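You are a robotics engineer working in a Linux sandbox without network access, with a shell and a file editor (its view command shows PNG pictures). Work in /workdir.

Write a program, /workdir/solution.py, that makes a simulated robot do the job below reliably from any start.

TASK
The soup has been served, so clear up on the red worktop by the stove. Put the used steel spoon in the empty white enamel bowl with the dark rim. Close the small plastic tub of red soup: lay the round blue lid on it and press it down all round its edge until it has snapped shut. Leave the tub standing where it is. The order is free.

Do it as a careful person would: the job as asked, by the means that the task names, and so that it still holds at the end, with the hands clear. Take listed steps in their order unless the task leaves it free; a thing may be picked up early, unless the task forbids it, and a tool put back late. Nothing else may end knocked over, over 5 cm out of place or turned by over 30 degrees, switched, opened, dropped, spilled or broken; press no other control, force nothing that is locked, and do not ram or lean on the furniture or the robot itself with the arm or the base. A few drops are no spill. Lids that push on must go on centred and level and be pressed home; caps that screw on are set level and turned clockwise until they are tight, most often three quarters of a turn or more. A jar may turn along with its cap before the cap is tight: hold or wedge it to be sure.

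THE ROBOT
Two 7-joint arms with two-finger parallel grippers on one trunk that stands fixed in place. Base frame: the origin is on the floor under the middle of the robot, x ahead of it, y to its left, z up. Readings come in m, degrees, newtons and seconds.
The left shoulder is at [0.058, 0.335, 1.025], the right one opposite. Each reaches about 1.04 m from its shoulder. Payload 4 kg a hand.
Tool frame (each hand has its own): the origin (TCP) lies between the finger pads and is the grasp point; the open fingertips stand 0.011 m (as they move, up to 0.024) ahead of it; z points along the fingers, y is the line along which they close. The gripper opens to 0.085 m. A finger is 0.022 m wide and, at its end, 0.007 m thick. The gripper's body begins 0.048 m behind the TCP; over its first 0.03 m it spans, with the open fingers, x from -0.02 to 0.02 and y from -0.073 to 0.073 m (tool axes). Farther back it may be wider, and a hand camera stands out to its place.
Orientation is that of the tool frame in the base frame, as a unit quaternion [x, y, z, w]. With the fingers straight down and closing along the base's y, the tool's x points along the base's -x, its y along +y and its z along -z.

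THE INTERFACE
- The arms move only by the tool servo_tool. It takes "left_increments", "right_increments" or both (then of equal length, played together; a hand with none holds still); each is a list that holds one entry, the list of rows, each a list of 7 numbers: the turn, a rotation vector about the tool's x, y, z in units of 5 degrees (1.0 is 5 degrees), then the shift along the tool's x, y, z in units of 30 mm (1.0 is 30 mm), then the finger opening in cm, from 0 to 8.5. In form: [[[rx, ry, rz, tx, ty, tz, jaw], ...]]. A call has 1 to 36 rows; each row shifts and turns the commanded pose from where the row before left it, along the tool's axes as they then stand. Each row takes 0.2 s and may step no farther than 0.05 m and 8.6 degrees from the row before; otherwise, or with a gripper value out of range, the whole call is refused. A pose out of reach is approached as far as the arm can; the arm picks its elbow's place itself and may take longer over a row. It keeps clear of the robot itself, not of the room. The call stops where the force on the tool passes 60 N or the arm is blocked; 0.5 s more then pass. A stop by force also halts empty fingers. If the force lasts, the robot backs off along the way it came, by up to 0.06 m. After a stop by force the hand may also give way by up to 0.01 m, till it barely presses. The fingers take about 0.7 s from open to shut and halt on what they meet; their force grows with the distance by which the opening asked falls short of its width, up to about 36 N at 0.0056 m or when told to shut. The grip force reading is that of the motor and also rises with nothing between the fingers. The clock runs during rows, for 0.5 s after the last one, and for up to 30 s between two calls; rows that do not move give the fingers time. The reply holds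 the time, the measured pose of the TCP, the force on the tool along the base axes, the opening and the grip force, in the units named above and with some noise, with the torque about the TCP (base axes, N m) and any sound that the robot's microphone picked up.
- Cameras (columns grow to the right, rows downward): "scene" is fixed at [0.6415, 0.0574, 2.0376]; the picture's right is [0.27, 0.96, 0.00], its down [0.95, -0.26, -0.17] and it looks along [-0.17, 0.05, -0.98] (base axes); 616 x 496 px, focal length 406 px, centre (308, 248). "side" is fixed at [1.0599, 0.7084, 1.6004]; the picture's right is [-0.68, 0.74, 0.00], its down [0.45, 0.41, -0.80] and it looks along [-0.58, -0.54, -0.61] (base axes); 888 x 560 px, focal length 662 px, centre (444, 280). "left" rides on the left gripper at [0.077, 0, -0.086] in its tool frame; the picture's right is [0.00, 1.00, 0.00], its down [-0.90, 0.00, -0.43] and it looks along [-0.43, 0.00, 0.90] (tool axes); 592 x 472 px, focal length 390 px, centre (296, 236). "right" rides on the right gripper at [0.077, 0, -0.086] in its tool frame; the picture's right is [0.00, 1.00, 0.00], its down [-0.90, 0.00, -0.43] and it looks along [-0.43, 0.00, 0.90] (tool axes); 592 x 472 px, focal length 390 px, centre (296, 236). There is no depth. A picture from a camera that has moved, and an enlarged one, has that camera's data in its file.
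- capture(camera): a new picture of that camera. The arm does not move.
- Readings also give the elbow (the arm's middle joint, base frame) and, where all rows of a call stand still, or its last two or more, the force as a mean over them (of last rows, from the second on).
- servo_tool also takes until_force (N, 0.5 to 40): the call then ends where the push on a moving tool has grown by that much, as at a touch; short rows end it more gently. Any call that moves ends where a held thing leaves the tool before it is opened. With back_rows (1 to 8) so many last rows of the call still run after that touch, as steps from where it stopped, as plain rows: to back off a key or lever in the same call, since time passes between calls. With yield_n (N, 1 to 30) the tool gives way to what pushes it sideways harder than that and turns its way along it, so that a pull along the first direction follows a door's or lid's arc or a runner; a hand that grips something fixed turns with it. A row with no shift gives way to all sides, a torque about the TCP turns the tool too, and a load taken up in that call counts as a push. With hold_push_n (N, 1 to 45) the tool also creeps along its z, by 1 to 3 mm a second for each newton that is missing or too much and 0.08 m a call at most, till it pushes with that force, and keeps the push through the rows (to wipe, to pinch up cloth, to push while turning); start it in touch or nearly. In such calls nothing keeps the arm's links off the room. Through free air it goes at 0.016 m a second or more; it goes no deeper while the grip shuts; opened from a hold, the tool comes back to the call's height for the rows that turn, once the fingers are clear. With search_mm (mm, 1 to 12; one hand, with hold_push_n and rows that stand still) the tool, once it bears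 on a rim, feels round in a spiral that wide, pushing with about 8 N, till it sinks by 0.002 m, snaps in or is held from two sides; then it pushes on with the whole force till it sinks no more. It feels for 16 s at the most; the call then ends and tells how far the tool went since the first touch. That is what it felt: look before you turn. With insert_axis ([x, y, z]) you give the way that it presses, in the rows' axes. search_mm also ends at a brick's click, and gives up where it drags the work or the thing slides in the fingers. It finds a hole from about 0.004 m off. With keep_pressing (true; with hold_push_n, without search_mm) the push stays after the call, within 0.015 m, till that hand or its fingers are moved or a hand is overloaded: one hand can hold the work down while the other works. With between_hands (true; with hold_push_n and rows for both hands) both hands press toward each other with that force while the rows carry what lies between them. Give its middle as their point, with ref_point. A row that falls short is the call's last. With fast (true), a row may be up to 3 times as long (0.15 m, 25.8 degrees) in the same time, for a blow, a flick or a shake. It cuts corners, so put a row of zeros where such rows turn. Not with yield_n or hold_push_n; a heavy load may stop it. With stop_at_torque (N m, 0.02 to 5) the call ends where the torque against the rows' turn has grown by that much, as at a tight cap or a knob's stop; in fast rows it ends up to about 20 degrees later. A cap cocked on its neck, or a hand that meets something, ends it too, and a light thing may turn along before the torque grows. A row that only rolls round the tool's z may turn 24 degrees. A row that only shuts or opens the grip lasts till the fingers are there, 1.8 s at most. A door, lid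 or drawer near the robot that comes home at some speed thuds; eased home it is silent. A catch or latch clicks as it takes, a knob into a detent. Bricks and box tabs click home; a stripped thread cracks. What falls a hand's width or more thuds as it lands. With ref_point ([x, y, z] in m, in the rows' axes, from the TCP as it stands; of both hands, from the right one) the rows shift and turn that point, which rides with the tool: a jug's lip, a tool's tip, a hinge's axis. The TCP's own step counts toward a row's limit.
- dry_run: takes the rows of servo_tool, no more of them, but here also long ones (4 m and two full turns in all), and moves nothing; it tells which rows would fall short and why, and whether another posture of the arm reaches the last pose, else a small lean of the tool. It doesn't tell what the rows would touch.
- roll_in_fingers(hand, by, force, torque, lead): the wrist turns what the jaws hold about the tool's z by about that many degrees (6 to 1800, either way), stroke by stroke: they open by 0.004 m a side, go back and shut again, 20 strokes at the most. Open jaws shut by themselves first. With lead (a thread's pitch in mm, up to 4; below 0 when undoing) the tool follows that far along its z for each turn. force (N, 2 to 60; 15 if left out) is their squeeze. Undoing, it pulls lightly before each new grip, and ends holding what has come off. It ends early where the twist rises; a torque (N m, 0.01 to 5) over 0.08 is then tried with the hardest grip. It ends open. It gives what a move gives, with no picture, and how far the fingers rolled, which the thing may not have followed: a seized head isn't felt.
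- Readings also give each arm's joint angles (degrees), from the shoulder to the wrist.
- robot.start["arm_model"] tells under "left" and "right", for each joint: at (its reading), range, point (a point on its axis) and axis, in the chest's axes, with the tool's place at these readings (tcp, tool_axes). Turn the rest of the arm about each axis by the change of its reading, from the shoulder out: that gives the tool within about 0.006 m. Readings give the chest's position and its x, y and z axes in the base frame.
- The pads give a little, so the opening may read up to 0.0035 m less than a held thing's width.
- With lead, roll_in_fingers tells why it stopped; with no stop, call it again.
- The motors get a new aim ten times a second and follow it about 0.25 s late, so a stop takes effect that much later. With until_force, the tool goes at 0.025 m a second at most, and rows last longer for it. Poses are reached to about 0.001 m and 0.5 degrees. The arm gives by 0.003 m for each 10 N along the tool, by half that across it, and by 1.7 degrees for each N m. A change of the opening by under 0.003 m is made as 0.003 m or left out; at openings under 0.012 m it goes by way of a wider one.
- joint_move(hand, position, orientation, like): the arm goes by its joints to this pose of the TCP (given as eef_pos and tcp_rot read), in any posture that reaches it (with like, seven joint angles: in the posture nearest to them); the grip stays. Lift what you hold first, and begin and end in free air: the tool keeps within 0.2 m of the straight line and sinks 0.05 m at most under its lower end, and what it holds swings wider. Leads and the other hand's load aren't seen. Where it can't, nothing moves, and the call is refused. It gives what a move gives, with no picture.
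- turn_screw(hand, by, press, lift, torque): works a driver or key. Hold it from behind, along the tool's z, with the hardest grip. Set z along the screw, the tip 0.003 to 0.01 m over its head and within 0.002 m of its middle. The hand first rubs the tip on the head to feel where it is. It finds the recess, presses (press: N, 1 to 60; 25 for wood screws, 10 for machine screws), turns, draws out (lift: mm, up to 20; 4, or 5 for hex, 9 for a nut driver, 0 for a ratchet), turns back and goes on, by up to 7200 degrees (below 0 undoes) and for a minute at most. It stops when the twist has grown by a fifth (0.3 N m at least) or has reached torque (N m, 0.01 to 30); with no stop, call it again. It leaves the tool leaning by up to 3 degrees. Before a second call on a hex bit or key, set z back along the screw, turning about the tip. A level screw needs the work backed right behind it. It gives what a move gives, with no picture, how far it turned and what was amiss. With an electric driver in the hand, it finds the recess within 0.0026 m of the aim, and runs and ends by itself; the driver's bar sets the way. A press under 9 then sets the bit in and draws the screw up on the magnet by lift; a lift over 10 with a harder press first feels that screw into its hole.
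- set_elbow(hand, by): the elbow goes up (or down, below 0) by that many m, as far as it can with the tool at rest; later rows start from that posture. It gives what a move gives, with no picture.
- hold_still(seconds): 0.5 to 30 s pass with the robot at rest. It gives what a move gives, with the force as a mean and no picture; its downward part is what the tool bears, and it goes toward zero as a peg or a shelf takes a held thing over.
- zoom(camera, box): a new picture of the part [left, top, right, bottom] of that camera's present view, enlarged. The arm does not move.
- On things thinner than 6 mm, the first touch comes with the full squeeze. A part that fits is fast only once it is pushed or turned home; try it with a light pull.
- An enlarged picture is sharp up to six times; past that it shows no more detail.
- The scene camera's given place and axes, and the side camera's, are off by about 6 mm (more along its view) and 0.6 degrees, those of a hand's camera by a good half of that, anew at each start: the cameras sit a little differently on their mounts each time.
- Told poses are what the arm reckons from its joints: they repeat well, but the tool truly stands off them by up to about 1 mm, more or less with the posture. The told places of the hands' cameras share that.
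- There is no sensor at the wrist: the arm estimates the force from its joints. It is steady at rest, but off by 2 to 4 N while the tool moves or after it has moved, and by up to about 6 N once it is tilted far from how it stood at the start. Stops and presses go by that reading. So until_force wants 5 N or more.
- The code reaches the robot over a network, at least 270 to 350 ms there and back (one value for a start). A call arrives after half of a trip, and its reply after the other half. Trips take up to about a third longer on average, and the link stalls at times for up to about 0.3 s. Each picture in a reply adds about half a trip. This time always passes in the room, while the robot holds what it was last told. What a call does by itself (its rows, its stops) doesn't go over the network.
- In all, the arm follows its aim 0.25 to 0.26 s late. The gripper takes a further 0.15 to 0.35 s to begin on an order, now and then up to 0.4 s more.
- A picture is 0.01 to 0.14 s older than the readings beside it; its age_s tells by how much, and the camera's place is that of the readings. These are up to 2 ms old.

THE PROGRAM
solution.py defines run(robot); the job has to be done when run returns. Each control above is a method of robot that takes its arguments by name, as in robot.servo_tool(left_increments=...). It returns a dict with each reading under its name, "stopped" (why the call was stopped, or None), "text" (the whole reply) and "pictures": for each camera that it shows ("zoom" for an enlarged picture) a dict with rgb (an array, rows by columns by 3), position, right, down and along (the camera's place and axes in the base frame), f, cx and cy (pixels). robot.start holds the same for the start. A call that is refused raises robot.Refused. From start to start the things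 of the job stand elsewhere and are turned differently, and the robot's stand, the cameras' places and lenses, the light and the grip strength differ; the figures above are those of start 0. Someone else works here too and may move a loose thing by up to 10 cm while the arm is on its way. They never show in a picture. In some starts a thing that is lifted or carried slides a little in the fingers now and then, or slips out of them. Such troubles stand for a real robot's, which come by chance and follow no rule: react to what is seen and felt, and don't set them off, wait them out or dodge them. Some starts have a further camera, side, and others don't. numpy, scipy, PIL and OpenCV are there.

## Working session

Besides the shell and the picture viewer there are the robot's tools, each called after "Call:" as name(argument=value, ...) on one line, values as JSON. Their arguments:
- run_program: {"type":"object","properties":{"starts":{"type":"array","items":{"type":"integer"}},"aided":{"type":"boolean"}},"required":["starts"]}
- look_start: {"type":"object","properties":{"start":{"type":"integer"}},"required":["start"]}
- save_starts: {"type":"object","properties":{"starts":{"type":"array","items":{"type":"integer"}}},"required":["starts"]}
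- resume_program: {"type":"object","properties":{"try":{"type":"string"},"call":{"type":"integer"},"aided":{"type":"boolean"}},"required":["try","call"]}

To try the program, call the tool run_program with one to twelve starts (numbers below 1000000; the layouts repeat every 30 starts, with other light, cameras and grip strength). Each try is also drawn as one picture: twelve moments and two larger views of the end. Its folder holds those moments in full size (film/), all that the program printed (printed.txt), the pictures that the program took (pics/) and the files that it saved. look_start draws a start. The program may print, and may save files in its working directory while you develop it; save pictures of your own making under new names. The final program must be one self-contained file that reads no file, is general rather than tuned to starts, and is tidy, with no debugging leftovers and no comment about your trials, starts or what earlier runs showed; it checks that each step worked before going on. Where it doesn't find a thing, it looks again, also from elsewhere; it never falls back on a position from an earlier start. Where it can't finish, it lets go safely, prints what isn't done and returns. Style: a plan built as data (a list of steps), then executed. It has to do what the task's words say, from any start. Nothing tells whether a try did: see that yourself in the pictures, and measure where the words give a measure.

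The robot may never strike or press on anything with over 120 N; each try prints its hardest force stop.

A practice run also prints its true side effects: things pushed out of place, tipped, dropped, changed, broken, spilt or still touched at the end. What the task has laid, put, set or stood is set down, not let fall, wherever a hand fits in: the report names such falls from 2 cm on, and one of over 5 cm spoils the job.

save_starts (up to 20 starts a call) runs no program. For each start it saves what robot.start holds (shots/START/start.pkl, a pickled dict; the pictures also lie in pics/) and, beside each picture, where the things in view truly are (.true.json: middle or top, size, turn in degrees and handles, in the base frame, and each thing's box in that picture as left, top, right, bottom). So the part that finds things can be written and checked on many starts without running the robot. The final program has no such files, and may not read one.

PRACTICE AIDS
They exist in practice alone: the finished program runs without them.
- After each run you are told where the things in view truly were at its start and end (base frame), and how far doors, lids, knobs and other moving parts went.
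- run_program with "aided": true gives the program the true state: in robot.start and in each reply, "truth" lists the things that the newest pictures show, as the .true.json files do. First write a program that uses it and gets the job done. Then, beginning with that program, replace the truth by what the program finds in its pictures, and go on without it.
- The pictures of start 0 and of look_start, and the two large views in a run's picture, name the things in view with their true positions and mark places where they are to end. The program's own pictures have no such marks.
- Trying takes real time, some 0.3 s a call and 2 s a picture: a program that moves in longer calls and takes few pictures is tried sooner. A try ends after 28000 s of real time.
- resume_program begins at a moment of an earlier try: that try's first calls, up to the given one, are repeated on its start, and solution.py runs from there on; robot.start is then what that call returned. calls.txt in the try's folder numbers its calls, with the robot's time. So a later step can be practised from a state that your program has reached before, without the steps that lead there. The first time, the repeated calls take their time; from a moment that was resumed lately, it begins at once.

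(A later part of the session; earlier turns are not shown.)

```bash
cd /workdir; cat parts/d_arm.py parts/e_spoonplan.py parts/f_motion.py
```

```text
# ---------------------------------------------------------------- the arms and the room

def tip_reach(gap):
    """How far the fingertips stand ahead of the TCP at this opening."""
    return np.sqrt(0.0571 ** 2 - (gap / 2 - 0.005) ** 2) - 0.0328


def hand_balls(gap):
    """Balls (x, y, z, radius) in the tool frame that fill out the hand, with some room to spare."""
    half, tip = gap / 2, tip_reach(gap)
    finger = [(x, half + 0.0035, tip - back, 0.004) for x in (-0.007, 0.007) for back in (0.004, 0.017, 0.03)]
    finger += [(0, half + 0.008, tip - 0.014, 0.007), (0, half + 0.010, tip - 0.03, 0.009),
               (0, half + 0.014, tip - 0.049, 0.015), (0, 0.044 + 0.15 * gap, -0.067, 0.018), (0.055, 0.03, -0.153, 0.032)]
    body = [(0, 0, z, 0.045) for z in (-0.095, -0.13, -0.17, -0.21, -0.25)]
    body += [(0, 0, -0.065, 0.028), (-0.034, 0, -0.103, 0.028), (0.045, 0, -0.105, 0.028), (0.078, 0, -0.105, 0.031)]
    return np.r_[finger, np.multiply(finger, [1, -1, 1, 1]), body]


def carried(balls, pose):
    """Balls given in the tool frame, in the base frame."""
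    centres = pose[0][..., None, :] + balls[..., :3] @ np.swapaxes(pose[1], -1, -2)
    return np.concatenate([centres, np.broadcast_to(balls[..., 3:], (*centres.shape[:-1], 1))], -1)


class Room:
    """What an arm has to keep clear of: the furniture round the worktop, upright round things and the bowl."""

    # From and to, in the worktop's u, v and height.
    FURNITURE = np.array([
        [(0.0, 0.0, 0.0), (TOP_DEPTH, TOP_WIDTH, TOP_Z)],
        [(-0.06, 0.03, 0.0), (0.0, TOP_WIDTH, 0.86)],  # drawer handles
        [(-0.04, TOP_WIDTH, 0.0), (0.7, 1.3, 0.95)],  # stove
        [(-0.12, TOP_WIDTH, 0.0), (0.0, 1.3, 0.9)],  # its knobs and door handle
        [(0.25, -0.02, 1.33), (0.7, 0.46, 2.3)],  # wall cupboard
        [(0.12, 0.43, 1.44), (0.7, 1.3, 2.3)],  # hood
        [(0.62, -1.5, 0.0), (0.8, 1.3, 2.3)],  # wall
    ])

    def __init__(self, top, posts=(), bowl=None, back=0.4):
        """Posts are a top's middle and a shape. From u = `back` on stand the things that are no part of the job."""
        self.top, self.posts, self.bowl = top, posts, bowl
        self.boxes = [*self.FURNITURE, [(back, 0.015, TOP_Z), (0.7, TOP_WIDTH, 1.05)]]

    def is_clear(self, balls):
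        points = balls[..., :3]
        if self.top is None:
            return (points[..., 2] - balls[..., 3] > 1.05).all(-1)
        local = self.top.local(points)
        free = [np.linalg.norm(local - np.clip(local, low, high), axis=-1) for low, high in self.boxes]
        for centre, (radius, foot_radius, height) in self.posts:
            over = points[..., 2] - centre[2]
            beside = apart(points, centre) - np.interp(over, (-height, 0), (foot_radius, radius))
            free.append(np.hypot(np.maximum(beside, 0), np.maximum(over, 0)))
        if self.bowl is not None:
            wall = np.interp(points[..., 2], (TOP_Z, TOP_Z + 0.04, BOWL_Z), (BOWL_FOOT_R, BOWL_R - 0.004, BOWL_R))
            free.append(np.hypot(apart(points, self.bowl) - wall, np.maximum(points[..., 2] - BOWL_Z, 0)) - 0.006)
        return (np.min(free, 0) > balls[..., 3]).all(-1)


class Chain:
    """The joints of one arm, for many postures at once (degrees, one posture to a row)."""

    def __init__(self, model, chest, chest_axes):
        self.rest, self.range = np.array(model['at']), np.array(model['range'])
        self.points = chest + np.array(model['point']) @ chest_axes
        self.axes = unit(model['axis']) @ chest_axes
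        self.tcp = chest + np.array(model['tcp']) @ chest_axes
        self.tool = Rotation.from_matrix((np.array(model['tool_axes']) @ chest_axes).T).as_matrix()
        self.shoulder = self.points[1]

    def forward(self, postures):
        """The tool's pose, and each joint's place and axis."""
        total, place, points, axes = np.eye(3)[None], self.points[:1], [], []
        links = np.diff([*self.points, self.tcp], axis=0)
        for axis, angle, link in zip(self.axes, np.radians(postures - self.rest).T, links):
            cross, angle = np.cross(np.eye(3), axis), angle[:, None, None]
            total = total @ (np.eye(3) + np.sin(angle) * cross + (1 - np.cos(angle)) * cross @ cross)
            points.append(np.broadcast_to(place, (len(postures), 3)))
            axes.append(total @ axis)
            place = place + total @ link
        return (place, total @ self.tool), np.stack(points, 1), np.stack(axes, 1)

    def solve(self, postures, pose, rounds):
        """Bring the tool to the pose with the least motion of the joints, as the robot does; and whether it got there."""
        for _ in range(rounds):
            (tcp, tool), points, axes = self.forward(postures)
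            miss = np.c_[pose[0] - tcp, 0.3 * Rotation.from_matrix(pose[1] @ tool.transpose(0, 2, 1)).as_rotvec()]
            effect = np.concatenate([np.cross(axes, tcp[:, None] - points), 0.3 * axes], 2)
            damped = effect.transpose(0, 2, 1) @ effect + 1e-4 * np.eye(6)
            step = np.degrees(turned(effect, np.linalg.solve(damped, miss[..., None])[..., 0]))
            postures = postures + step * np.minimum(1, 25 / (np.abs(step).max(1, keepdims=True) + 1e-9))
        return postures, np.linalg.norm(miss, axis=1) < 0.002

    def allows(self, postures):
        spare = np.array([5, 5, 5, 3, 5, 3, 6])
        return ((postures > self.range[:, 0] + spare) & (postures < self.range[:, 1] - spare)).all(1) & (postures[:, 3] > 14)

    def postures_for(self, pose):
        """For each pose six postures (three places of the elbow, the wrist bent either way): which pose, and the posture."""
        which, elbow = grid(np.arange(len(pose[0])), [0, -40, 40]).T
        facing = -bearing(self.wrist(pose) - self.shoulder)[which]
        seeds = np.tile([0.0, 35, 0, 80, 0, 45, 0], (len(which), 1))
        seeds[:, 0], seeds[:, 2] = facing - 0.9 * elbow, elbow
        postures, reached = self.solve(seeds, (pose[0][which], pose[1][which]), 25)
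        postures = wrap(np.r_[postures, postures * [1, 1, 1, 1, 1, -1, 1] + [0, 0, 0, 0, 180, 0, 180]])
        good = np.tile(reached, 2) & self.allows(postures)
        return np.tile(which, 2)[good], postures[good]

    @staticmethod
    def wrist(pose):
        return pose[0] - 0.3095 * pose[1][..., 2]

    def stretch(self, pose):
        return np.linalg.norm(self.wrist(pose) - self.shoulder, axis=-1)

    def drawn_in(self, pose, stretch):
        """The pose, moved level toward the shoulder as far as needed to have the wrist within this distance."""
        arm = self.wrist(pose) - self.shoulder
        excess = apart(arm, 0 * arm) - np.sqrt(np.maximum(stretch ** 2 - arm[..., 2] ** 2, 0.01))
        return shifted(pose, -np.maximum(excess, 0)[..., None] * unit(at_height(arm, 0)))

    def balls(self, postures, gap):
        pose, points, _ = self.forward(postures)
        limbs = [points[:, a] + share * (points[:, b] - points[:, a])
                 for a, b in ((1, 3), (3, 5)) for share in (0.5, 0.75, 1)]
        limbs = np.concatenate([np.stack(limbs, 1), np.full((len(postures), len(limbs), 1), 0.075)], 2)
        return np.concatenate([carried(hand_balls(gap), pose), limbs], 1)

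    def can_swing(self, first, last, room, gap):
        """Whether even motion of the joints between these postures keeps clear of the room and the hand near its line."""
        share = np.linspace(0, 1, 25)[1:, None, None]
        path = (first + share * (last - first)).reshape(-1, 7)
        balls = self.balls(path, gap).reshape(len(share), len(first), -1, 4)
        balls[..., 3] += 0.025 * np.sqrt(np.sin(np.pi * share).clip(0))
        a, b, tcp = (self.forward(postures)[0][0].reshape(-1, len(first), 3) for postures in (first, last, path))
        near = np.linalg.norm(tcp - a - share * (b - a), axis=-1) < 0.19
        return (room.is_clear(balls) & near & (tcp[..., 2] > np.minimum(a, b)[..., 2] - 0.045)).all(0)

    def follow(self, postures, stops, room, gap):
        """Simulate straight moves from the first stop through the others; tells for which postures they go well."""
        postures, good = postures.copy(), np.ones(len(postures), bool)
        for a, b in zip(stops, stops[1:]):
            for position, axes in between(a, b, 0.025, 8) if good.any() else ():
                live = np.nonzero(good)[0]
                if len(live):
                    postures[live], reached = self.solve(postures[live], (position[live], axes[live]), 3)
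                    good[live] = reached & self.allows(postures[live]) & room.is_clear(self.balls(postures[live], gap))
        return good


# ---------------------------------------------------------------- poses of the hand

ENTRY_Z = 1.16


def entry_above(chain, top, pose):
    """A pose high over and short of this one, clear of the wall cupboard, to which the arm can swing safely."""
    pose = chain.drawn_in((at_height(pose[0], ENTRY_Z), pose[1]), 0.66)
    foremost = np.maximum(top.local(chain.wrist(pose)), top.local(pose[0]))[..., :1]
    upright = pose[1][..., 2, 2:] < -0.3
    return shifted(pose, -np.maximum(foremost - 0.1, 0) * upright * top.u)


def approach_stops(chain, top, pose):
    """The stops by which the hand comes down to just over a pose."""
    hover = chain.drawn_in(shifted(pose, 0.1 * UP), 0.71)
    return [entry_above(chain, top, pose), hover, shifted(pose, 0.025 * UP), shifted(pose, 0.006 * UP)]


def leaving_stops(chain, top, pose):
    """The stops by which the hand backs off along its fingers and rises into free air."""
    position, axes = back = shifted(pose, -0.03 * pose[1][..., 2])
    raised = at_height(position, np.maximum(position[..., 2], 1.06)), axes
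    return [back, chain.drawn_in(raised, 0.71), entry_above(chain, top, back)]


def fingertip_pose(point, axes, gap=0.0):
    """The pose with these axes at which the fingertips' lowest corner rests on the point."""
    corner = np.multiply.outer(-0.007 * np.clip(20 * axes[..., 2, 0], -1, 1), [1, 0, 0]) + [0, 0, tip_reach(gap) - 0.004]
    return point + 0.004 * UP - turned(axes, corner), axes


def edge_on(tip, azimuth, tilt=90, roll=90):
    """The pose of a hand on its side, with the middle between its shut fingertips at `tip`."""
    axes = tool_axes(azimuth, tilt, roll)
    return tip - tip_reach(0) * axes[..., 2], axes


def pinch_stops(pinch):
    """From where the hand looks at a thing that overhangs the worktop, down beside the worktop, and in over the thing."""
    ahead = pinch[1][..., 2]
    return [shifted(pinch, 0.085 * UP - 0.05 * ahead), shifted(pinch, -0.035 * ahead), pinch]


# ---------------------------------------------------------------- moving and looking

class Arm:
    """One arm of the robot: its readings, the pose it was last told to hold, and its moves."""

    def __init__(self, robot, side):
        self.robot, self.side, self.reply = robot, side, robot.start
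        chest, chest_axes = (np.array(robot.start[name]) for name in ('chest position', 'chest axes'))
        self.chain = Chain(robot.start['arm_model'][side], chest, chest_axes)
        self.rest = np.array([0.3, 0.48 if side == 'left' else -0.48, 1.2]), tool_axes(0, 20, 180)
        self.aim, self.jaw, self.resting = self.pose, OPEN, False
        self.trail = []  # the poses through which a held thing has come
        self.heard = ''
        self.chance = 0.0  # how much chance has to say in the choice between ways
        self.mount = calibrate(View(robot.start['pictures'][side]), self.pose, self.gap)

    @property
    def pose(self):
        position, orientation = (self.reply[self.side + name] for name in ('_eef_pos', '_tcp_rot'))
        return np.array(position), Rotation.from_quat(orientation).as_matrix()

    @property
    def posture(self):
        return np.array(self.reply[self.side + '_joint angles'])

    @property
    def gap(self):
        return self.reply[self.side + '_finger_gap']

    @property
    def holds(self):
        return self.jaw == 0 and self.gap > 0.0012

    def play(self, poses, **options):
        """One row for each pose. Tells why the robot stopped short, if it did."""
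        self.resting = False
        for first in range(0, len(poses), 36):
            rows = []
            for position, axes in poses[first:first + 36]:
                rotation = np.degrees(Rotation.from_matrix(self.aim[1].T @ axes).as_rotvec())
                shift = (position - self.aim[0]) @ self.aim[1]
                rows.append(np.r_[rotation / 5, shift / 0.03, 100 * self.jaw].tolist())
                self.aim = position, axes
            try:
                self.reply = self.robot.servo_tool(**{self.side + '_increments': [rows]}, **options)
            except self.robot.Refused as refusal:
                self.aim = self.pose
                raise Trouble(f'the {self.side} hand may not move so: {refusal}') from None
            self.heard += ''.join(line for line in self.reply['text'].splitlines() if line.startswith('heard'))
            if self.reply['stopped']:
                self.aim = self.pose
                return self.reply['stopped']
        return None

    def move(self, *stops, pace=0.03, swing=7):
        """Go straight from stop to stop, by at most `pace` (m) and `swing` (degrees) a row."""
        if self.holds:
            self.trail.append(self.aim)
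        stopped = self.play([pose for a, b in zip((self.aim, *stops), stops) for pose in between(a, b, pace, swing)])
        if stopped:
            raise Trouble(f'the {self.side} hand stopped: {stopped}')
        if np.linalg.norm(self.pose[0] - self.aim[0]) > 0.015:
            self.aim = self.pose
            raise Trouble(f'the {self.side} hand fell short')

    def settle(self, pose, pace=0.01):
        """Move to the pose, and make up for what the arm misses it by."""
        self.move(pose, pace=pace)
        self.move(shifted(pose, pose[0] - self.pose[0]))

    def feel(self, pose, force, pace=0.002):
        """Go slowly toward the pose until the hand meets this force; tells whether it did."""
        start = self.aim[0]
        stopped = self.play(between(self.aim, pose, pace, 3), until_force=force)
        if stopped and 'as much as was asked' not in stopped:
            raise Trouble(f'the {self.side} hand stopped: {stopped}')
        if stopped:
            way = unit(pose[0] - start)
            self.aim = start + way * ((self.pose[0] - start) @ way), pose[1]
        return bool(stopped)

    def set_jaws(self, opening):
        if opening != self.jaw:
            self.jaw, self.trail = opening, []
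            self.play([self.aim])

    def withdraw(self, top):
        if self.aim[0][2] < ENTRY_Z - 0.03:
            back, *higher = leaving_stops(self.chain, top, self.aim)
            self.move(back, pace=0.008)
            self.move(*higher)

    def swing(self, pose, posture, room):
        """Go by the joints to a pose in free air, by way of the rest pose if there is no other clear way."""
        if self.try_swing(pose, posture, room):
            return
        self.park(room)
        if not self.try_swing(pose, posture, room):
            raise Trouble(f'the {self.side} arm finds no clear way')

    def try_swing(self, pose, posture, room):
        """Go there directly, or else by the shortest clear detour; tells whether it could."""
        start = self.posture
        if self.chain.can_swing(start[None], posture[None], room, self.jaw) and self.joint_move(pose, posture):
            return True
        vias = (start + posture) / 2 + np.random.default_rng(0).normal(size=(300, 7)) * np.linspace(0, 35, 300)[:, None]
        vias = vias[self.chain.allows(vias) & self.chain.can_swing(start + 0 * vias, vias, room, self.jaw)]
        for via in vias[self.chain.can_swing(vias, posture + 0 * vias, room, self.jaw)][:5] if len(vias) else ():
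            if self.joint_move(pick([self.chain.forward(via[None])[0]], 0)[0], via):
                return self.joint_move(pose, posture)
        return False

    def joint_move(self, pose, posture):
        try:
            self.reply = self.robot.joint_move(hand=self.side, position=pose[0].tolist(), like=posture.tolist(),
                                               orientation=Rotation.from_matrix(pose[1]).as_quat().tolist())
        except self.robot.Refused:
            return False
        self.aim, self.resting = pose, False
        if self.reply['stopped']:
            self.aim = self.pose
            raise Trouble(f'the {self.side} arm stopped: {self.reply["stopped"]}')
        return True

    def park(self, room):
        if not self.resting:
            postures = self.chain.postures_for(pick([self.rest], None)[0])[1]
            nearest = np.argsort(np.abs(postures - self.posture).sum(1) + 3 * np.abs(postures[:, 2]))
            self.resting = any(self.try_swing(self.rest, posture, room) for posture in postures[nearest])
        if not self.resting:
            raise Trouble(f'the {self.side} arm cannot get out of the way')

    def look(self):
        """A picture from the hand's camera, corrected for its mounting, with the fingers blanked out."""
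        view = View(self.robot.capture(camera=self.side)['pictures'][self.side])
        if self.mount is None and self.gap > OPEN - 0.001:
            self.mount = calibrate(view, self.pose, self.gap)
        if self.mount is not None:
            view = view.remounted(self.mount)
        half, tip = self.gap / 2, tip_reach(self.gap)
        pad = grid((-0.012, 0.012), (half - 0.0005, half + 0.0075), (tip, tip - 0.038))
        back = grid((-0.008, 0.008), (half + 0.006, half + 0.0145), (tip - 0.006, tip - 0.04))
        knuckle = np.r_[grid((-0.015, 0.015), (half + 0.001, half + 0.025), [tip - 0.037]),
                        grid((-0.02, 0.02), (0.008, 0.08), [-0.06])]
        for part in (pad, back, knuckle):
            for side in (-1, 1):
                view.hide(self.pose[0] + turned(self.pose[1], part * [1, side, 1]))
        return view

    def passable(self, room, stops, gap):
        """Of several ways (arrays of stops), those that the arm can follow: their numbers and first postures."""
        which, postures = self.chain.postures_for(stops[0]) if len(stops[0][0]) else (np.zeros(0, int), np.zeros((0, 7)))
        good = self.chain.follow(postures, pick(stops, which), room, gap)
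        return which[good], postures[good]

    def plan(self, room, stops, gap, costs):
        """Of several ways, the cheapest that the arm can follow: its number and first posture."""
        costs = costs - self.chance * np.random.gumbel(size=len(costs))
        order = np.argsort(costs)[:np.isfinite(costs).sum()]
        order = order[np.all([self.chain.stretch(stop) < 0.722 for stop in pick(stops, order)], 0)]
        for batch in np.array_split(order, len(order) // 60 + 1):
            which, postures = self.passable(room, pick(stops, batch), gap)
            if len(which):
                effort = np.abs(postures[:, 2]) / 150 + np.abs(postures - self.posture).sum(1) / 1000
                best = (costs[batch[which]] + effort).argmin()
                return batch[which[best]], postures[best]
        raise Trouble(f'the {self.side} arm cannot reach there')
```

```bash
cd /workdir; cat parts/g_job.py parts/h_spoon.py
```

```text
# ---------------------------------------------------------------- what is known of the scene

@dataclass
class Scene:
    """Round things are given by the middle of their top. `spoon` lies on the worktop; `handle` stands out of the bowl."""
    top: Worktop = None
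    bowl: np.ndarray = None
    tub: np.ndarray = None
    lid: np.ndarray = None
    spoon: Spoon = None
    handle: np.ndarray = None
    lid_up: np.ndarray = None

    @property
    def complete(self):
        return all(thing is not None for thing in (self.bowl, self.tub, self.lid, self.spoon or self.handle))

    @property
    def covered(self):
        if self.lid is None or self.tub is None:
            return False
        return self.lid[2] > TUB_Z - 0.015 and apart(self.lid, self.tub) < TUB_R

    @property
    def centred(self):
        return self.covered and apart(self.lid, self.tub) < 0.011 and self.lid_up[2] > np.cos(np.radians(2.9))

    def note(self, view, spoon_lifted):
        """Fill in what is still missing from this picture. Only a spoon that has been lifted can be in the bowl."""
        if self.bowl is None:
            self.bowl = find_bowl(view, self.top)
        if self.spoon is None and self.handle is None:
            self.spoon = find_spoon(view, self.top)
            if self.spoon is None and self.bowl is not None and spoon_lifted:
                self.handle = find_handle(view, self.bowl)
        if self.lid is None:
            self.lid, self.lid_up = find_lid(view, self.top)
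        if self.tub is None and self.lid is not None and self.lid[2] > TUB_Z - 0.015:
            self.tub = find_tub_under(view, self.lid)
        if self.tub is None:
            self.tub = find_tub(view, self.top)

    def can_slide(self, path, radius, itself):
        """Whether a thing sliding along the path (first axis) keeps off the others, or at least comes no nearer to them."""
        to_stove = TOP_WIDTH - self.top.local(path)[..., 1]
        free = to_stove.min(0) > np.minimum(radius, to_stove[0] - 0.001)
        for name, foot_radius in (('lid', LID_R), ('tub', TUB_R), ('bowl', BOWL_FOOT_R + 0.006)):
            if name != itself and getattr(self, name) is not None:
                distance = apart(path, getattr(self, name))
                free &= distance.min(0) > np.minimum(radius + foot_radius, distance[0] - 0.001)
        return free

    def room(self, *without):
        shapes = {'tub': TUB, 'lid': LID, 'handle': (0.025, 0.025, 0.01)}
        posts = [(getattr(self, name), shape) for name, shape in shapes.items()
                 if name not in without and getattr(self, name) is not None]
        back = 0.4 if self.tub is None else np.clip(self.top.local(self.tub)[0] + 0.075, 0.4, 0.455)
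        return Room(self.top, posts, self.bowl, back)


class Job:
    def __init__(self, robot):
        self.robot, self.scene = robot, Scene()
        self.arms = {side: Arm(robot, side) for side in ('left', 'right')}
        self.arm = self.arms['left']  # the one at work
        self.way = None  # what one step has planned for the next
        self.spoon_lifted = False
        self.resists = False  # the lid would not snap as it lies
        self.shut = False
        self.first_vantage = 0

    def vary(self, failed_rounds):
        """After a round of failed tries, look from elsewhere first and try other ways than just the cheapest."""
        self.first_vantage = failed_rounds % 3
        for arm in self.arms.values():
            arm.chance = 0.5 if failed_rounds else 0.0

    def take(self, side):
        """Make this arm the one at work, with the other out of its way."""
        self.arms['right' if side == 'left' else 'left'].park(self.scene.room())
        self.arm = self.arms[side]
        return self.arm


# Places to look from: the arm, the camera's u, v and height, and the hand's azimuth (from u) and tilt.
VANTAGES = [('left', -0.03, 0.2, 1.41, 0, 44), ('left', 0.1, 0.27, 1.3, 0, 50), ('left', -0.1, 0.2, 1.3, 0, 42),
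            ('right', 0.12, -0.1, 1.33, 70, 55)]


def locate_worktop(job):
    for _ in range(2):
        for camera in ('scene', 'side', 'right', 'left'):
            if camera in job.robot.start['pictures']:
                top = find_worktop(View(job.robot.capture(camera=camera)['pictures'][camera]))
                if top:
                    return top
        for arm in job.arms.values():
            arm.park(job.scene.room())
    raise Trouble('the worktop is not to be seen')


def look_from(job, side, u, v, z, azimuth, tilt):
    arm, top, room = job.take(side), job.scene.top, job.scene.room()
    axes = tool_axes(top.azimuth + azimuth, tilt, 180)
    pose = top.point(u, v, z) - axes @ [0.077, 0, -0.086], axes
    arm.swing(pose, arm.plan(room, pick([pose, pose], None), OPEN, np.zeros(1))[1], room)
    arm.set_jaws(OPEN)
    return arm.look()


def survey(job):
    """Find everything anew, looking from one place after another while something is missing."""
    job.scene.top = job.scene.top or locate_worktop(job)
    scene = Scene(job.scene.top)
    for vantage in VANTAGES[job.first_vantage:] + VANTAGES[:job.first_vantage]:
        try:
            view = look_from(job, *vantage)
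        except Trouble as trouble:
            print(f'Cannot look from there: {trouble}.')
            continue
        top, support = fit_worktop(view, scene.top, 0.03)
        if support > 0.6 and scene.top is job.scene.top:
            scene.top = top
        scene.note(view, job.spoon_lifted)
        if scene.complete:
            break
    job.scene = scene


# ---------------------------------------------------------------- the spoon

EDGE_GAP, FACE_GAP = 0.04, 0.025  # openings for taking the handle by its edges and by its faces
HANDLE_THICK = 0.003
SPOON_INSIDE = 0.044  # how far inside the front edge the spoon's middle is left for taking it
SPOON_ALONG = np.linspace(-0.083, 0.072, 12)
SPOON_RADII = np.where(SPOON_ALONG > 0.035, 0.026, 0.015)  # discs that cover it with some room to spare


def look_at_spoon(job):
    """The spoon as seen from close by. Unless the bowl, the tub or the fingers hide it, it has to be where it was."""
    known, view = job.scene.spoon, job.arm.look()
    view.hide_round(job.scene.bowl, BOWL_R + 0.004, BOWL_FOOT_R, BOWL_Z - TOP_Z)
    if job.scene.tub is not None:
        view.hide_round(job.scene.tub, *TUB)
    if view.shows(spoon_outline(view, known.centre, known.azimuth)[0]).mean() < 0.35:
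        return known
    spoon, support = fit_spoon(view, known)
    if support < 0.2 or apart(spoon.centre, known.centre) > 0.015 or abs(wrap(spoon.azimuth - known.azimuth)) > 5:
        raise Trouble('the spoon is no longer where it was')
    job.scene.spoon = spoon
    return spoon


def face_pinch(spoon, roll):
    return edge_on(spoon.point(-0.068) + HANDLE_THICK / 2 * UP, spoon.azimuth, roll=roll)


def carry_stops(pinch, bowl, azimuth, roll):
    """Off the worktop, up past the rim, over the bowl, and down till the head is at its floor and the handle at its rim."""
    release = edge_on(at_height(bowl - 0.086 * heading(azimuth), BOWL_Z + 0.016), azimuth, 52, roll)
    return [shifted(pinch, 0.02 * UP), shifted(pinch, 0.135 * UP), shifted(release, 0.11 * UP), release]


def ways_to_bowl(job, spoons):
    """Ways of taking these spoons by the handle's faces and leaning them in the bowl: which spoon, the hand's roll,
    the spoon's azimuth in the bowl, the stops and the cost (infinite for a handle that does not overhang enough)."""
    scene, chain = job.scene, job.arms['left'].chain
    which, roll, azimuth = grid(np.arange(len(spoons.azimuth)), (-90, 90), (-40, -20, 0, 20)).T
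    spoons = Spoon(spoons.centre[which], spoons.azimuth[which])
    pinch = face_pinch(spoons, roll)
    stops = pinch_stops(pinch) + carry_stops(pinch, scene.bowl, azimuth, roll)
    stops = [entry_above(chain, scene.top, stops[0]), *stops, *leaving_stops(chain, scene.top, stops[-1])]
    free = scene.room().is_clear(carried(hand_balls(FACE_GAP) + [0, 0, 0, 0.003], pinch))
    free &= (apart(spoons.point(SPOON_ALONG[:, None]), scene.bowl) > BOWL_R + SPOON_RADII[:, None] + 0.006).all(0)
    return which, roll, azimuth, stops, np.where(free, np.abs(azimuth) / 30 + 0.3 * (roll > 0), np.inf)


def spoon_slides(job):
    """Slides that end just inside the front edge: the shift, the turn, the share of the shift made before turning, and
    the cost. The cheap ones leave the handle over the edge so that it can be taken; the others come nearer to that."""
    scene, spoon, top = job.scene, job.scene.spoon, job.scene.top
    v, twist = grid(np.arange(0.15, 0.31, 0.03), np.arange(-210, 211, 15)).T
    ends = Spoon(top.point(SPOON_INSIDE, v, TOP_Z), spoon.azimuth + twist)
    which, _, _, stops, costs = ways_to_bowl(job, ends)
    usable = np.nonzero(np.isfinite(costs))[0]
    good = which[usable[job.arms['left'].passable(scene.room(), pick(stops, usable), FACE_GAP)[0]]]
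    choices = np.bincount(good, minlength=len(v))
    skew, skew_now = (np.abs(wrap(azimuth - top.azimuth + 20)) for azimuth in (ends.azimuth, spoon.azimuth))
    nearer = (skew < skew_now - 10) | (abs(top.local(spoon.centre)[0] - SPOON_INSIDE) > 0.02)
    cost = np.select([choices > 0, nearer],
                     [10 / (1 + choices) + skew / 40 + 10 * np.abs(v - 0.23), 6 + skew / 15 + 20 * v], np.inf)
    cost += np.abs(twist) / 180
    which, lead = grid(np.arange(len(v)), (0, 0.5, 1)).T
    shift, twist, cost = (values[which.astype(int)] for values in (ends.centre - spoon.centre, twist, cost))
    share = np.linspace(0, 1, 20)[:, None]
    path = Spoon(spoon.centre + np.r_[share * lead, lead + share * (1 - lead)][..., None] * shift,
                 spoon.azimuth + np.r_[0 * share, share] * twist)
    free = scene.can_slide(np.moveaxis(path.point(SPOON_ALONG[:, None, None]), 0, -2), SPOON_RADII, 'spoon').all(-1)
    free &= (apart(shift, 0 * shift) > 0.015) | (twist != 0)
    return shift[free], twist[free], lead[free], cost[free] + 0.2 * lead[free]


def spoon_holds(spoon, pinched):
    """Ways of holding a lying spoon, by the handle's edges or by pressing on it: where along it, the axes and the cost."""
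    if pinched:
        holds = grid((-0.062, -0.04, -0.015, 0.005), [spoon.azimuth], np.arange(-55, 56, 11), (0, 180))
    else:
        holds = grid((-0.078, -0.06, -0.03, 0, 0.02), np.arange(-105, 76, 30), (20, 35, 50), [180])
    along, azimuth, tilt, roll = holds.T
    cost = (tilt / 50) ** 2 + 25 * np.abs(along + 0.04) + 0.5 * (tilt * (roll - 90) < -900)
    return along, tool_axes(azimuth, tilt, roll), cost


def sliding_stops(hold, spoon, shift, twist, lead):
    """The poses of a hand that holds the spoon: before it turns, halfway through the turn, and at the end."""
    stops = []
    for share in (0, 0.5, 1):
        rotation, moved = turn('z', share * twist), np.asarray(lead + share * (1 - lead))[..., None] * shift
        stops.append((spoon.centre + moved + turned(rotation, hold[0] - spoon.centre), rotation @ hold[1]))
    return stops


def plan_slide(job, pinched):
    """The cheapest way for either arm to slide the spoon: the arm, its first posture and stops, the hold and the slide."""
    scene, room, gap, way = job.scene, job.scene.room(), EDGE_GAP * pinched, None
    (*holds, hold_cost), (*slides, slide_cost) = spoon_holds(scene.spoon, pinched), spoon_slides(job)
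    h, s = grid(np.arange(len(hold_cost)), np.arange(len(slide_cost))).T
    (along, axes), slide = (values[h] for values in holds), [values[s] for values in slides]
    start = fingertip_pose(scene.spoon.point(along), axes)
    path = [shifted(stop, 0.006 * UP) for stop in sliding_stops(start, scene.spoon, *slide)]
    over_spoon = shifted(fingertip_pose(scene.spoon.point(holds[0]), holds[1]), 0.006 * UP)
    free = room.is_clear(carried(hand_balls(gap), over_spoon))[h]
    cost = np.where(free & (pinched | (np.abs(slide[1]) <= 60)), hold_cost[h] + slide_cost[s], np.inf)
    for side, arm in job.arms.items():
        lifted = shifted(path[-1], 0.02 * UP)
        stops = [*approach_stops(arm.chain, scene.top, start), *path, lifted, *leaving_stops(arm.chain, scene.top, lifted)]
        with contextlib.suppress(Trouble):
            best, posture = arm.plan(room, stops, gap, cost)
            hold = along[best], axes[best], pinched
            way = side, posture, pick(stops[:2], best), hold, [values[best] for values in slide]
            cost = np.where(cost < cost[best] - 1, cost, np.inf)
    return way


def touch_down(arm, pose, press):
    """Feel down to what the fingertips meet at this pose, and aim `press` (m) deeper. Returns the height of the touch."""
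    for _ in range(3):
        if arm.feel(shifted(pose, -0.012 * UP), 5) and arm.pose[0][2] < pose[0][2] + 0.005:
            height = arm.aim[0][2]
            arm.move(shifted(arm.aim, -press * UP))
            return height
    raise Trouble('the fingertips did not touch down where expected')


def slide_spoon(job):
    """Slide the spoon by its handle's edges or, where it lies too far off or too tight for that, by pressing on it."""
    way = plan_slide(job, pinched=True) or plan_slide(job, pinched=False)
    if not way:
        raise Trouble('neither arm can slide the spoon')
    side, posture, (entry, hover), (along, axes, pinched), (shift, twist, lead) = way
    arm, planned = job.take(side), job.scene.spoon
    arm.set_jaws(EDGE_GAP if pinched else 0.0)
    arm.swing(entry, posture, job.scene.room())
    arm.move(hover)
    spoon = look_at_spoon(job)
    askew = spoon.azimuth - planned.azimuth
    hold = fingertip_pose(spoon.point(along) + (0 if pinched else HANDLE_THICK) * UP, turn('z', askew) @ axes)
    arm.move(shifted(hold, 0.025 * UP), pace=0.015)
    arm.settle(shifted(hold, 0.012 * UP))
    look_at_spoon(job)
    height = touch_down(arm, hold, 0.003 if pinched else 0.007)
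    arm.set_jaws(0.0)
    if pinched and abs(arm.gap - handle_width(along)) > 0.003:
        arm.set_jaws(EDGE_GAP)
        raise Trouble('the fingers missed the spoon')
    hold = at_height(hold[0], height + (0.001 if pinched else -0.007)), hold[1]
    path = sliding_stops(hold, spoon, shift + planned.centre - spoon.centre, twist - askew, lead)
    arm.move(hold, *path, pace=0.008, swing=5)
    arm.set_jaws(EDGE_GAP if pinched else 0.0)
    arm.move(shifted(arm.aim, 0.025 * UP), pace=0.008)
    arm.withdraw(job.scene.top)


def bring_spoon_to_edge(job):
    for _ in range(4):
        scene = job.scene
        if scene.spoon is None or scene.bowl is None:
            raise Trouble('the spoon or the bowl is not to be seen')
        _, roll, azimuth, stops, costs = ways_to_bowl(job, Spoon(scene.spoon.centre[None], np.array([scene.spoon.azimuth])))
        with contextlib.suppress(Trouble):
            best, posture = job.arms['left'].plan(scene.room(), stops, FACE_GAP, costs)
            job.way = roll[best], azimuth[best], pick(stops, best)[0], posture
            return
        slide_spoon(job)
        survey(job)
    raise Trouble('the spoon does not get to the edge')


def pinch_faces(arm, pinch, thickness, name):
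    """Come in level over and under a thing's overhanging part, and shut the fingers on it."""
    _, level, pinch = pinch_stops(pinch)
    arm.settle(level, pace=0.015)
    if arm.feel(shifted(pinch, arm.aim[0] - level[0]), 8, pace=0.004):
        raise Trouble(f'the fingers met something on the way to the {name}')
    opening = arm.jaw
    arm.set_jaws(0.0)
    if not arm.holds or abs(arm.gap - thickness) > 0.002:
        arm.set_jaws(opening)
        arm.move(level, pace=0.008)
        raise Trouble(f'the fingers missed the {name}')


def pick_up_spoon(job):
    scene, arm, (roll, azimuth, entry, posture) = job.scene, job.take('left'), job.way
    arm.swing(entry, posture, scene.room())
    arm.set_jaws(FACE_GAP)
    arm.move(pinch_stops(face_pinch(scene.spoon, roll))[0])
    pinch = face_pinch(look_at_spoon(job), roll)
    pinch_faces(arm, pinch, HANDLE_THICK, 'spoon')
    job.spoon_lifted = True
    for stop in carry_stops(pinch, scene.bowl, azimuth, roll)[:2]:
        arm.move(stop, pace=0.015)


def set_spoon_in_bowl(job):
    scene, arm, (roll, azimuth, *_) = job.scene, job.arm, job.way
    arm.move(carry_stops(arm.aim, scene.bowl, azimuth, roll)[2], pace=0.02, swing=5)
    view = arm.look()
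    bowl, support = fit_round(view, np.log(view.pale + 15), BOWL, scene.bowl, 0.7)
    if support < 0.3 or apart(bowl, scene.bowl) > 0.01:
        raise Trouble('the bowl is no longer where it was')
    if not arm.holds:
        raise Trouble('the spoon is no longer in the fingers')
    release = carry_stops(arm.aim, bowl, azimuth, roll)[3]
    arm.trail.append(arm.aim)
    if arm.feel(shifted(release, 0.02 * UP), 6, pace=0.005):
        raise Trouble('the spoon met something over the bowl')
    arm.feel(shifted(release, arm.aim[0] - arm.pose[0]), 6)
    arm.set_jaws(0.02)
    arm.move(shifted(arm.aim, -0.02 * arm.aim[1][:, 2]), pace=0.005)
    arm.withdraw(scene.top)
```

```bash
cd /workdir; cat parts/i_lid.py parts/j_plan.py; cat xdev.py
```

```text
# ---------------------------------------------------------------- the lid

PUSH_GAP, PINCH_GAP = 0.045, 0.035
LID_INSIDE = 0.024  # how far inside the free edge the lid's middle is left for taking it
PINCH_DEPTH = 0.015  # how far the fingertips reach in over its rim
CARRY_Z = 1.06  # high enough for the lid to clear the tub even if it sags in the fingers


def pushing_pose(lid, way, axes, gap, low):
    """Poses at which the fingers, reaching down to `low`, just touch a lid from behind so as to push it `way`."""
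    half = gap / 2
    points = grid((-0.011, 0, 0.011), (-half - 0.007, -half, half, half + 0.007), tip_reach(gap) - np.arange(0, 0.03, 0.001))
    points = points @ np.swapaxes(axes, -1, -2)
    height = low - points[..., 2].min(-1)
    touches = points[..., 2] + height[..., None] <= lid[..., 2:]
    across = np.cross(UP, way)
    middle = (turned(points, across) * touches).sum(-1, keepdims=True) / touches.sum(-1, keepdims=True)
    chord = np.sqrt(np.maximum(LID_R ** 2 - (turned(points, across) - middle) ** 2, 0))
    behind = np.where(touches, chord + turned(points, way), 0).max(-1, keepdims=True)
    return at_height(lid - behind * way - middle * across, height), axes


def look_at_lid(job, most=0.008):
    """See the lying lid and the worktop's edge from close by; both have to be about where they were."""
    scene, view = job.scene, job.arm.look()
    lid, support = fit_round(view, view.blue, LID, scene.lid, 60, most)
    if support < 0.2 or apart(lid, scene.lid) > most:
        raise Trouble('the lid is no longer where it was')
    top, support = fit_worktop(view, scene.top, 0.008)
    if support > 0.3 and abs(top.local(lid) - scene.top.local(lid))[1] < 0.006:
        scene.top = top
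    scene.lid = lid


def slide_lid(job):
    """Push the lid with two fingers to the free edge, or, where the tub is in the way, first to the front."""
    scene, top, room, arm = job.scene, job.scene.top, job.scene.room('lid'), job.take('right')
    goals = np.r_[grid(np.arange(0.05, 0.33, 0.01), [LID_INSIDE]), grid((0.07, 0.11), (0.08, 0.14, 0.2))]
    which, tilt, roll = grid(np.arange(len(goals)), (20, 30, 8, -15), (180, 0)).T
    u, v = goals[which].T
    goal, low = top.point(u, v, TOP_Z + LID_H), TOP_Z + 0.003
    lid = at_height(scene.lid, TOP_Z + LID_H)
    way = unit(goal - lid)
    axes = tool_axes(bearing(-way), tilt, roll)
    start, end = (pushing_pose(centre, way, axes, PUSH_GAP, low) for centre in (lid - 0.012 * way, goal))
    stops = approach_stops(arm.chain, top, start) + [start, end, shifted(end, 0.03 * UP - 0.008 * way)]
    path = lid + np.linspace(0, 1, 20)[:, None, None] * (goal - lid)
    free = (apart(goal, scene.tub) > 0.125) & (apart(goal, lid) > np.where(v > LID_INSIDE, 0.03, 0.004))
    free &= scene.can_slide(path, LID_R, 'lid')
    cost = (20 * apart(goal, lid) + np.abs(tilt - 20) / 20 + 0.3 * (roll == 0) + 6 * (v > LID_INSIDE)
            + 60 * np.maximum(0.15 - apart(goal, scene.tub), 0) + 60 * np.maximum(0.07 - u, 0))
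    best, posture = arm.plan(room, stops, PUSH_GAP, np.where(free, cost, np.inf))
    stops, way, axes = pick(stops, best), way[best], axes[best]
    arm.set_jaws(PUSH_GAP)
    arm.swing(stops[0], posture, room)
    arm.move(stops[1])
    look_at_lid(job)
    goal = scene.top.point(*top.local(goal[best]))
    start, end = (pushing_pose(centre, way, axes, PUSH_GAP, low) for centre in (scene.lid - 0.012 * way, goal))
    arm.move(shifted(start, 0.025 * UP), pace=0.015)
    if not shows_lid(arm.look(), scene.lid):
        raise Trouble('the lid is no longer where it was')
    if arm.feel(start, 6, pace=0.003) or arm.feel(end, 10, pace=0.005):
        raise Trouble('the fingers met something while pushing the lid')
    arm.move(shifted(end, -0.008 * way), pace=0.004)
    arm.move(shifted(end, 0.03 * UP - 0.008 * way), arm.chain.drawn_in(shifted(end, 0.1 * UP), 0.71), pace=0.015)
    scene.lid = goal
    look_at_lid(job, 0.02)
    arm.withdraw(top)


def lid_pinch(lid, azimuth):
    return edge_on(lid - (LID_R - PINCH_DEPTH) * heading(azimuth) - LID_H / 2 * UP, azimuth)


def lift_stops(pinch, inward):
    """Off the worktop and, as soon as the lower finger allows, in over it."""
    stops = (0.02, 0), (0.04, 0.5), (0.075, 1), (CARRY_Z - TOP_Z - LID_H / 2, 1)
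    return [shifted(pinch, rise * UP + share * inward) for rise, share in stops]


def laying_stops(tub, azimuth):
    """High and low over the tub; the lid on its rim and the lower finger just outside it; that finger lowered; drawn
    back, even from a lid that has slid deep into the fingers; and pushing the lid on, rising with its near edge."""
    stops = ((LID_R + 0.01, CARRY_Z, 92), (LID_R + 0.01, TUB_Z + 0.035, 92), (LID_R, TUB_Z + 0.007, 92),
             (LID_R, TUB_Z - 0.003, 87), (LID_R + 0.047, TUB_Z - 0.007, 87), (LID_R - 0.002, TUB_Z + 0.003, 87))
    return [edge_on(at_height(tub - radius * heading(azimuth), z + 0 * azimuth), azimuth, tilt) for radius, z, tilt in stops]


def plan_lid(job):
    """The hand's azimuths for taking the lid and laying it on, its lift inward, and its first stop and posture."""
    scene, arm = job.scene, job.arms['right']
    take, lay, inward = grid(np.arange(-20, 46, 5), np.arange(-20, 46, 5), (0.05, 0.025, 0)).T
    cost = (np.abs(take - 10) + np.abs(lay - 10) + np.abs(take - lay)) / 30 - 40 * inward
    take, lay, inward = take + scene.top.azimuth + 90, lay + scene.top.azimuth + 90, np.outer(inward, scene.top.v)
    free = apart(scene.lid + inward, scene.tub) > 0.122
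    free &= scene.bowl is None or apart(scene.lid + inward, scene.bowl) > 0.145
    stops = pinch_stops(lid_pinch(scene.lid, take))
    stops = [entry_above(arm.chain, scene.top, stops[0]), *stops]
    room = scene.room('lid', 'tub')
    free &= room.is_clear(carried(hand_balls(PINCH_GAP) + [0, 0, 0, 0.002], stops[-1]))
    stops += lift_stops(stops[-1], inward) + laying_stops(scene.tub, lay)
    best, posture = arm.plan(room, stops, PINCH_GAP, np.where(free, cost, np.inf))
    return take[best], lay[best], inward[best], pick(stops, best)[0], posture


def bring_lid_to_edge(job):
    scene = job.scene
    if scene.lid is None or scene.tub is None:
        raise Trouble('the lid or the tub is not to be seen')
    for _ in range(3):
        if abs(scene.top.local(scene.lid)[1] - LID_INSIDE) < 0.008 and apart(scene.lid, scene.tub) > 0.122:
            job.way = plan_lid(job)
            return
        slide_lid(job)
    raise Trouble('the lid does not get to the edge')


def pick_up_lid(job):
    scene, arm, (azimuth, _, inward, entry, posture) = job.scene, job.take('right'), job.way
    arm.swing(entry, posture, scene.room())
    arm.set_jaws(PINCH_GAP)
    arm.move(pinch_stops(lid_pinch(scene.lid, azimuth))[0])
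    look_at_lid(job)
    pinch = lid_pinch(scene.lid, azimuth)
    pinch_faces(arm, pinch, LID_H, 'lid')
    for stop in lift_stops(pinch, inward):
        arm.move(stop, pace=0.012)
    lid_in_hand(arm, arm.look())


def lid_in_hand(arm, view):
    """Where the lid is in the fingers. It can sag about the pinched edge, but has to be about level."""
    edge = arm.pose[0] + arm.pose[1] @ [0, LID_H / 2, tip_reach(0) - PINCH_DEPTH]
    sags = arm.pose[1] @ turn('x', np.arange(0, 37, 4))
    fits = [fit_tilted_lid(view, edge + LID_R * axes[:, 2], axes[:, 1], 0.004) for axes in sags]
    lid, normal, support = max(fits, key=lambda fit: fit[2])
    if not arm.holds or support < 0.5 or normal[2] < np.cos(np.radians(12)):
        raise Trouble('the lid has slipped in the fingers')
    return lid


def lay_lid(job):
    """Lay the lid on the rim, short of the middle by the finger under it, and push it on till it drops into place."""
    scene, arm, azimuth = job.scene, job.arm, job.way[1]
    for stop in laying_stops(scene.tub, azimuth)[:2]:
        arm.move(stop, pace=0.015, swing=4)
        view = arm.look()
        lid = lid_in_hand(arm, view)
        tub, support = fit_round(view, view.pale, TUB, scene.tub, 50, 0.01)
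        if support < 0.3 or apart(tub, scene.tub) > 0.01:
            raise Trouble('the tub is no longer where it was')
    across = heading(azimuth + 90)
    stops = laying_stops(tub - across * ((lid - arm.pose[0]) @ across), azimuth)[2:]
    above = shifted(stops[0], 0.02 * UP)
    arm.settle(above)
    down, lowered, back, pushed = (shifted(stop, arm.aim[0] - above[0]) for stop in stops)
    arm.feel(down, 6)
    arm.set_jaws(0.014)
    arm.move(lowered, pace=0.002, swing=1)
    arm.set_jaws(PINCH_GAP)
    arm.move(back, pace=0.004)
    arm.set_jaws(0.0)
    if arm.holds:
        raise Trouble('the lid is still between the fingers')
    arm.move(pushed, pace=0.0015)
    arm.withdraw(scene.top)


def look_at_cover(job, entry, posture, hover):
    """Bring the open hand over the tub and see the lid from close by; it has to be about where it was."""
    job.arm.set_jaws(OPEN)
    job.arm.swing(entry, posture, job.scene.room())
    job.arm.move(hover)
    lid, _, support = fit_tilted_lid(job.arm.look(), job.scene.lid)
    if support < 0.3 or apart(lid, job.scene.lid) > 0.008:
        raise Trouble('the tub is no longer where it was')
    return lid


def centre_lid(job):
    """Push a lid that lies askew on the rim into place, from the side on which it hangs over and rising with its edge."""
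    scene, arm = job.scene, job.take('right')
    offset = at_height(scene.tub - scene.lid, 0)
    veer, azimuth, tilt, roll = grid(np.arange(-60, 61, 20), np.arange(-45, 76, 15), (10, 25, 40, 50), (180, 120, 240)).T
    way, axes = heading(bearing(offset - 0.1 * scene.lid_up) + veer), tool_axes(azimuth, tilt, roll)
    low = TUB_Z - 0.009 - 0.022 * np.sin(np.radians(tilt))
    start = pushing_pose(at_height(scene.lid - 0.007 * way, TUB_Z + 0.002), way, axes, 0.0, low)
    end = shifted(start, (np.maximum(way @ offset, 0.003)[:, None] + 0.009) * way + 0.006 * UP)
    stops = approach_stops(arm.chain, scene.top, fingertip_pose(scene.lid, axes, OPEN))[:2]
    stops += [shifted(start, 0.035 * UP), start, end, shifted(end, -0.006 * way), shifted(end, 0.03 * UP - 0.006 * way)]
    cost = (veer / 25) ** 2 + tilt / 20 + 4 * np.abs((axes[..., 1] * way).sum(1)) + (roll != 180)
    best, posture = arm.plan(scene.room('lid', 'tub'), stops, 0.0, cost)
    entry, hover, *stops = pick(stops, best)
    correction = at_height(look_at_cover(job, entry, posture, hover) - scene.lid, 0)
    above, start, end, *away = (shifted(stop, correction) for stop in stops)
    arm.set_jaws(0.0)
    arm.settle(above, pace=0.02)
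    if arm.feel(start, 6, pace=0.003):
        raise Trouble('the fingers met something beside the lid')
    arm.move(end, pace=0.0015)
    arm.move(*away, pace=0.004)
    arm.move(hover, entry)
    job.resists = False


def edge_points(lid):
    """Where to press round the lid's edge: just inside the tub's foot, so that the tub cannot tip."""
    return lid + 0.044 * heading(np.arange(0, 360, 45))


def snap_lid(job):
    """Press on two opposite sides of the edge at once, so that the lid goes on level."""
    scene, arm = job.scene, job.take('right')
    lid = at_height(scene.lid, TUB_Z + 0.005)
    azimuth, tilt = grid(np.arange(-45, 76, 15), (15, 25, 35, 45, 55)).T
    axes = tool_axes(azimuth, tilt, 180)
    stops = approach_stops(arm.chain, scene.top, fingertip_pose(lid, axes, OPEN))
    stops += [fingertip_pose(point + z * UP, axes) for point in edge_points(lid) for z in (0.015, -0.005)]
    best, posture = arm.plan(scene.room('lid', 'tub'), stops, 0.0, np.abs(tilt - 25) / 15 + np.abs(azimuth + 25) / 25)
    job.way = entry, hover = pick(stops[:2], best)
    scene.lid = at_height(look_at_cover(job, entry, posture, hover), lid[2])
    press = fingertip_pose(scene.lid, axes[best], OPEN)
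    arm.move(shifted(press, 0.015 * UP))
    arm.feel(shifted(press, -0.04 * UP), 32)
    arm.move(shifted(press, 0.02 * UP), pace=0.005)
    job.resists = 'snap' not in arm.heard
    if job.resists:
        raise Trouble('the lid did not snap shut')


def press_round_edge(job):
    arm, lid, axes = job.arm, job.scene.lid, job.arm.aim[1]
    arm.move(fingertip_pose(lid + 0.02 * UP, axes))
    arm.set_jaws(0.0)
    for point in edge_points(lid):
        press = fingertip_pose(point, axes)
        arm.move(shifted(press, 0.008 * UP), pace=0.015)
        if not arm.feel(shifted(press, -0.03 * UP), 12, pace=0.003):
            raise Trouble('the lid is not under the fingertips')
        arm.move(shifted(press, 0.008 * UP), pace=0.006)
    job.shut = True
    arm.move(fingertip_pose(lid + 0.03 * UP, axes), *job.way[::-1])


# ---------------------------------------------------------------- the plan

@dataclass
class Goal:
    name: str
    steps: list
    tries: int
    done: callable
    ready: callable = lambda job: True


PLAN = [
    Goal('put the spoon in the bowl', [bring_spoon_to_edge, pick_up_spoon, set_spoon_in_bowl], tries=20,
         done=lambda job: job.scene.handle is not None),
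    Goal('lay the lid on the tub', [bring_lid_to_edge, pick_up_lid, lay_lid], tries=20,
         done=lambda job: job.scene.covered),
    Goal('centre the lid', [centre_lid], tries=4, ready=lambda job: job.scene.covered,
         done=lambda job: job.shut or (job.scene.centred and not job.resists)),
    Goal('press the lid shut all round', [snap_lid, press_round_edge], tries=6, ready=lambda job: job.scene.covered,
         done=lambda job: job.scene.covered and job.shut),
]
ROUND = 4  # after so many failed tries a goal lets the others go first


def let_go(job):
    """Take what is held back the way it came, set it down, and part the fingers."""
    arm = job.arm
    if arm.holds:
        origin, *stops = arm.trail or [arm.aim]
        if stops:
            arm.move(*stops[::-1], pace=0.012, swing=4)
        arm.feel(origin, 5)
        arm.set_jaws(arm.gap + 0.02)
    elif arm.jaw == 0:
        arm.set_jaws(0.012)


def recover(job):
    """Get the hand empty and up into free air; tells whether it is empty."""
    for _ in range(3):
        try:
            let_go(job)
            job.arm.withdraw(job.scene.top)
            break
        except Trouble as trouble:
            print(f'While backing off: {trouble}.')
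    return not job.arm.holds


def run(robot):
    job = Job(robot)
    tried = {goal.name: 0 for goal in PLAN}
    while True:
        try:
            survey(job)
        except Trouble as trouble:
            print(f'Cannot go on: {trouble}.')
            break
        open_goals = [goal for goal in PLAN if tried[goal.name] < goal.tries and goal.ready(job) and not goal.done(job)]
        if not open_goals:
            break
        goal = min(open_goals, key=lambda goal: tried[goal.name] // ROUND)
        job.vary(tried[goal.name] // ROUND)
        tried[goal.name] += 1
        print(f'Now: {goal.name}.')
        try:
            for step in goal.steps:
                step(job)
        except Trouble as trouble:
            print(f'That did not work: {trouble}.')
            if not recover(job):
                break
    for goal in PLAN:
        print(f'{"Done" if goal.done(job) else "NOT DONE"}: {goal.name}.')


# ======== development only
import functools, time as _time
np.set_printoptions(suppress=True, precision=4, linewidth=200)
SHOW = ('spoon', 'enamel bowl', 'soup tub', 'soup tub lid')
VERBOSE = False; _print = print; _log = open('log.txt', 'w')
def print(*a, **k):
    _print(*a, file=_log, flush=True)
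    if VERBOSE or not str(a[0]).startswith((' ', 'LAY')): _print(*a)
def _fmt(x):
    if isinstance(x, tuple): return '(' + ', '.join(_fmt(y) for y in x) + ')'
    if isinstance(x, float): return '%.3f' % x
    return str(x)
def _trace(name):
    f = globals()[name]
    @functools.wraps(f)
    def g(*a, **k):
        r = f(*a, **k); print('   ', name, '->', _fmt(r)); return r
    globals()[name] = g
for _n in ('fit_worktop', 'fit_round', 'plan_slide', 'find_lid', 'find_tub', 'find_bowl', 'fit_spoon', 'lid_in_hand', 'look_at_cover', 'find_handle', 'find_tub_under', 'plan_lid'):
    if _n in globals(): _trace(_n)
_ftl = fit_tilted_lid
def fit_tilted_lid(view, guess, normal=UP, reach=0.012):
    r = _ftl(view, guess, normal, reach)
    print('    fit_tilted_lid' if reach > 0.005 else '     in hand', '->', _fmt(r)); return r
class Spy:
    def __init__(s, robot): s.r = robot; s.start = robot.start; s.Refused = robot.Refused; s.n = 0
    def __getattr__(s, name):
        def call(**k):
            s.n += 1
            try: r = getattr(s.r, name)(**k)
            except s.r.Refused as e:
                print('  #%d %s REFUSED %s' % (s.n, name, e)); raise
            if name == 'capture':
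                print('  #%d capture %s' % (s.n, k['camera']), '; '.join('%s %s y%s t%s %s' % (t['name'].split()[-1], t['centre'], t.get('yaw'), t['tilt'], t['foot_top_z']) for t in r.get('truth', []) if t['name'] in SHOW))
            else:
                h = k.get('hand') or ('left' if 'left_increments' in k else 'right')
                extra = [l[:90] for l in r['text'].split('\n') if not l.startswith(('left_', 'right_', 'chest', 'time', 'right joints', 'left joints'))]
                print('  #%d %s %s t=%.0f' % (s.n, name, h[0], r['time']), r[h + '_eef_pos'], 'F', r[h + '_force'], 'gap', r[h + '_finger_gap'], 'G', r[h + '_grip_force'], np.round(r[h + '_joint angles']).astype(int), *extra)
            return r
        return call
if 'run' in globals():
    _run = run
    def run(robot): _run(Spy(robot))
```

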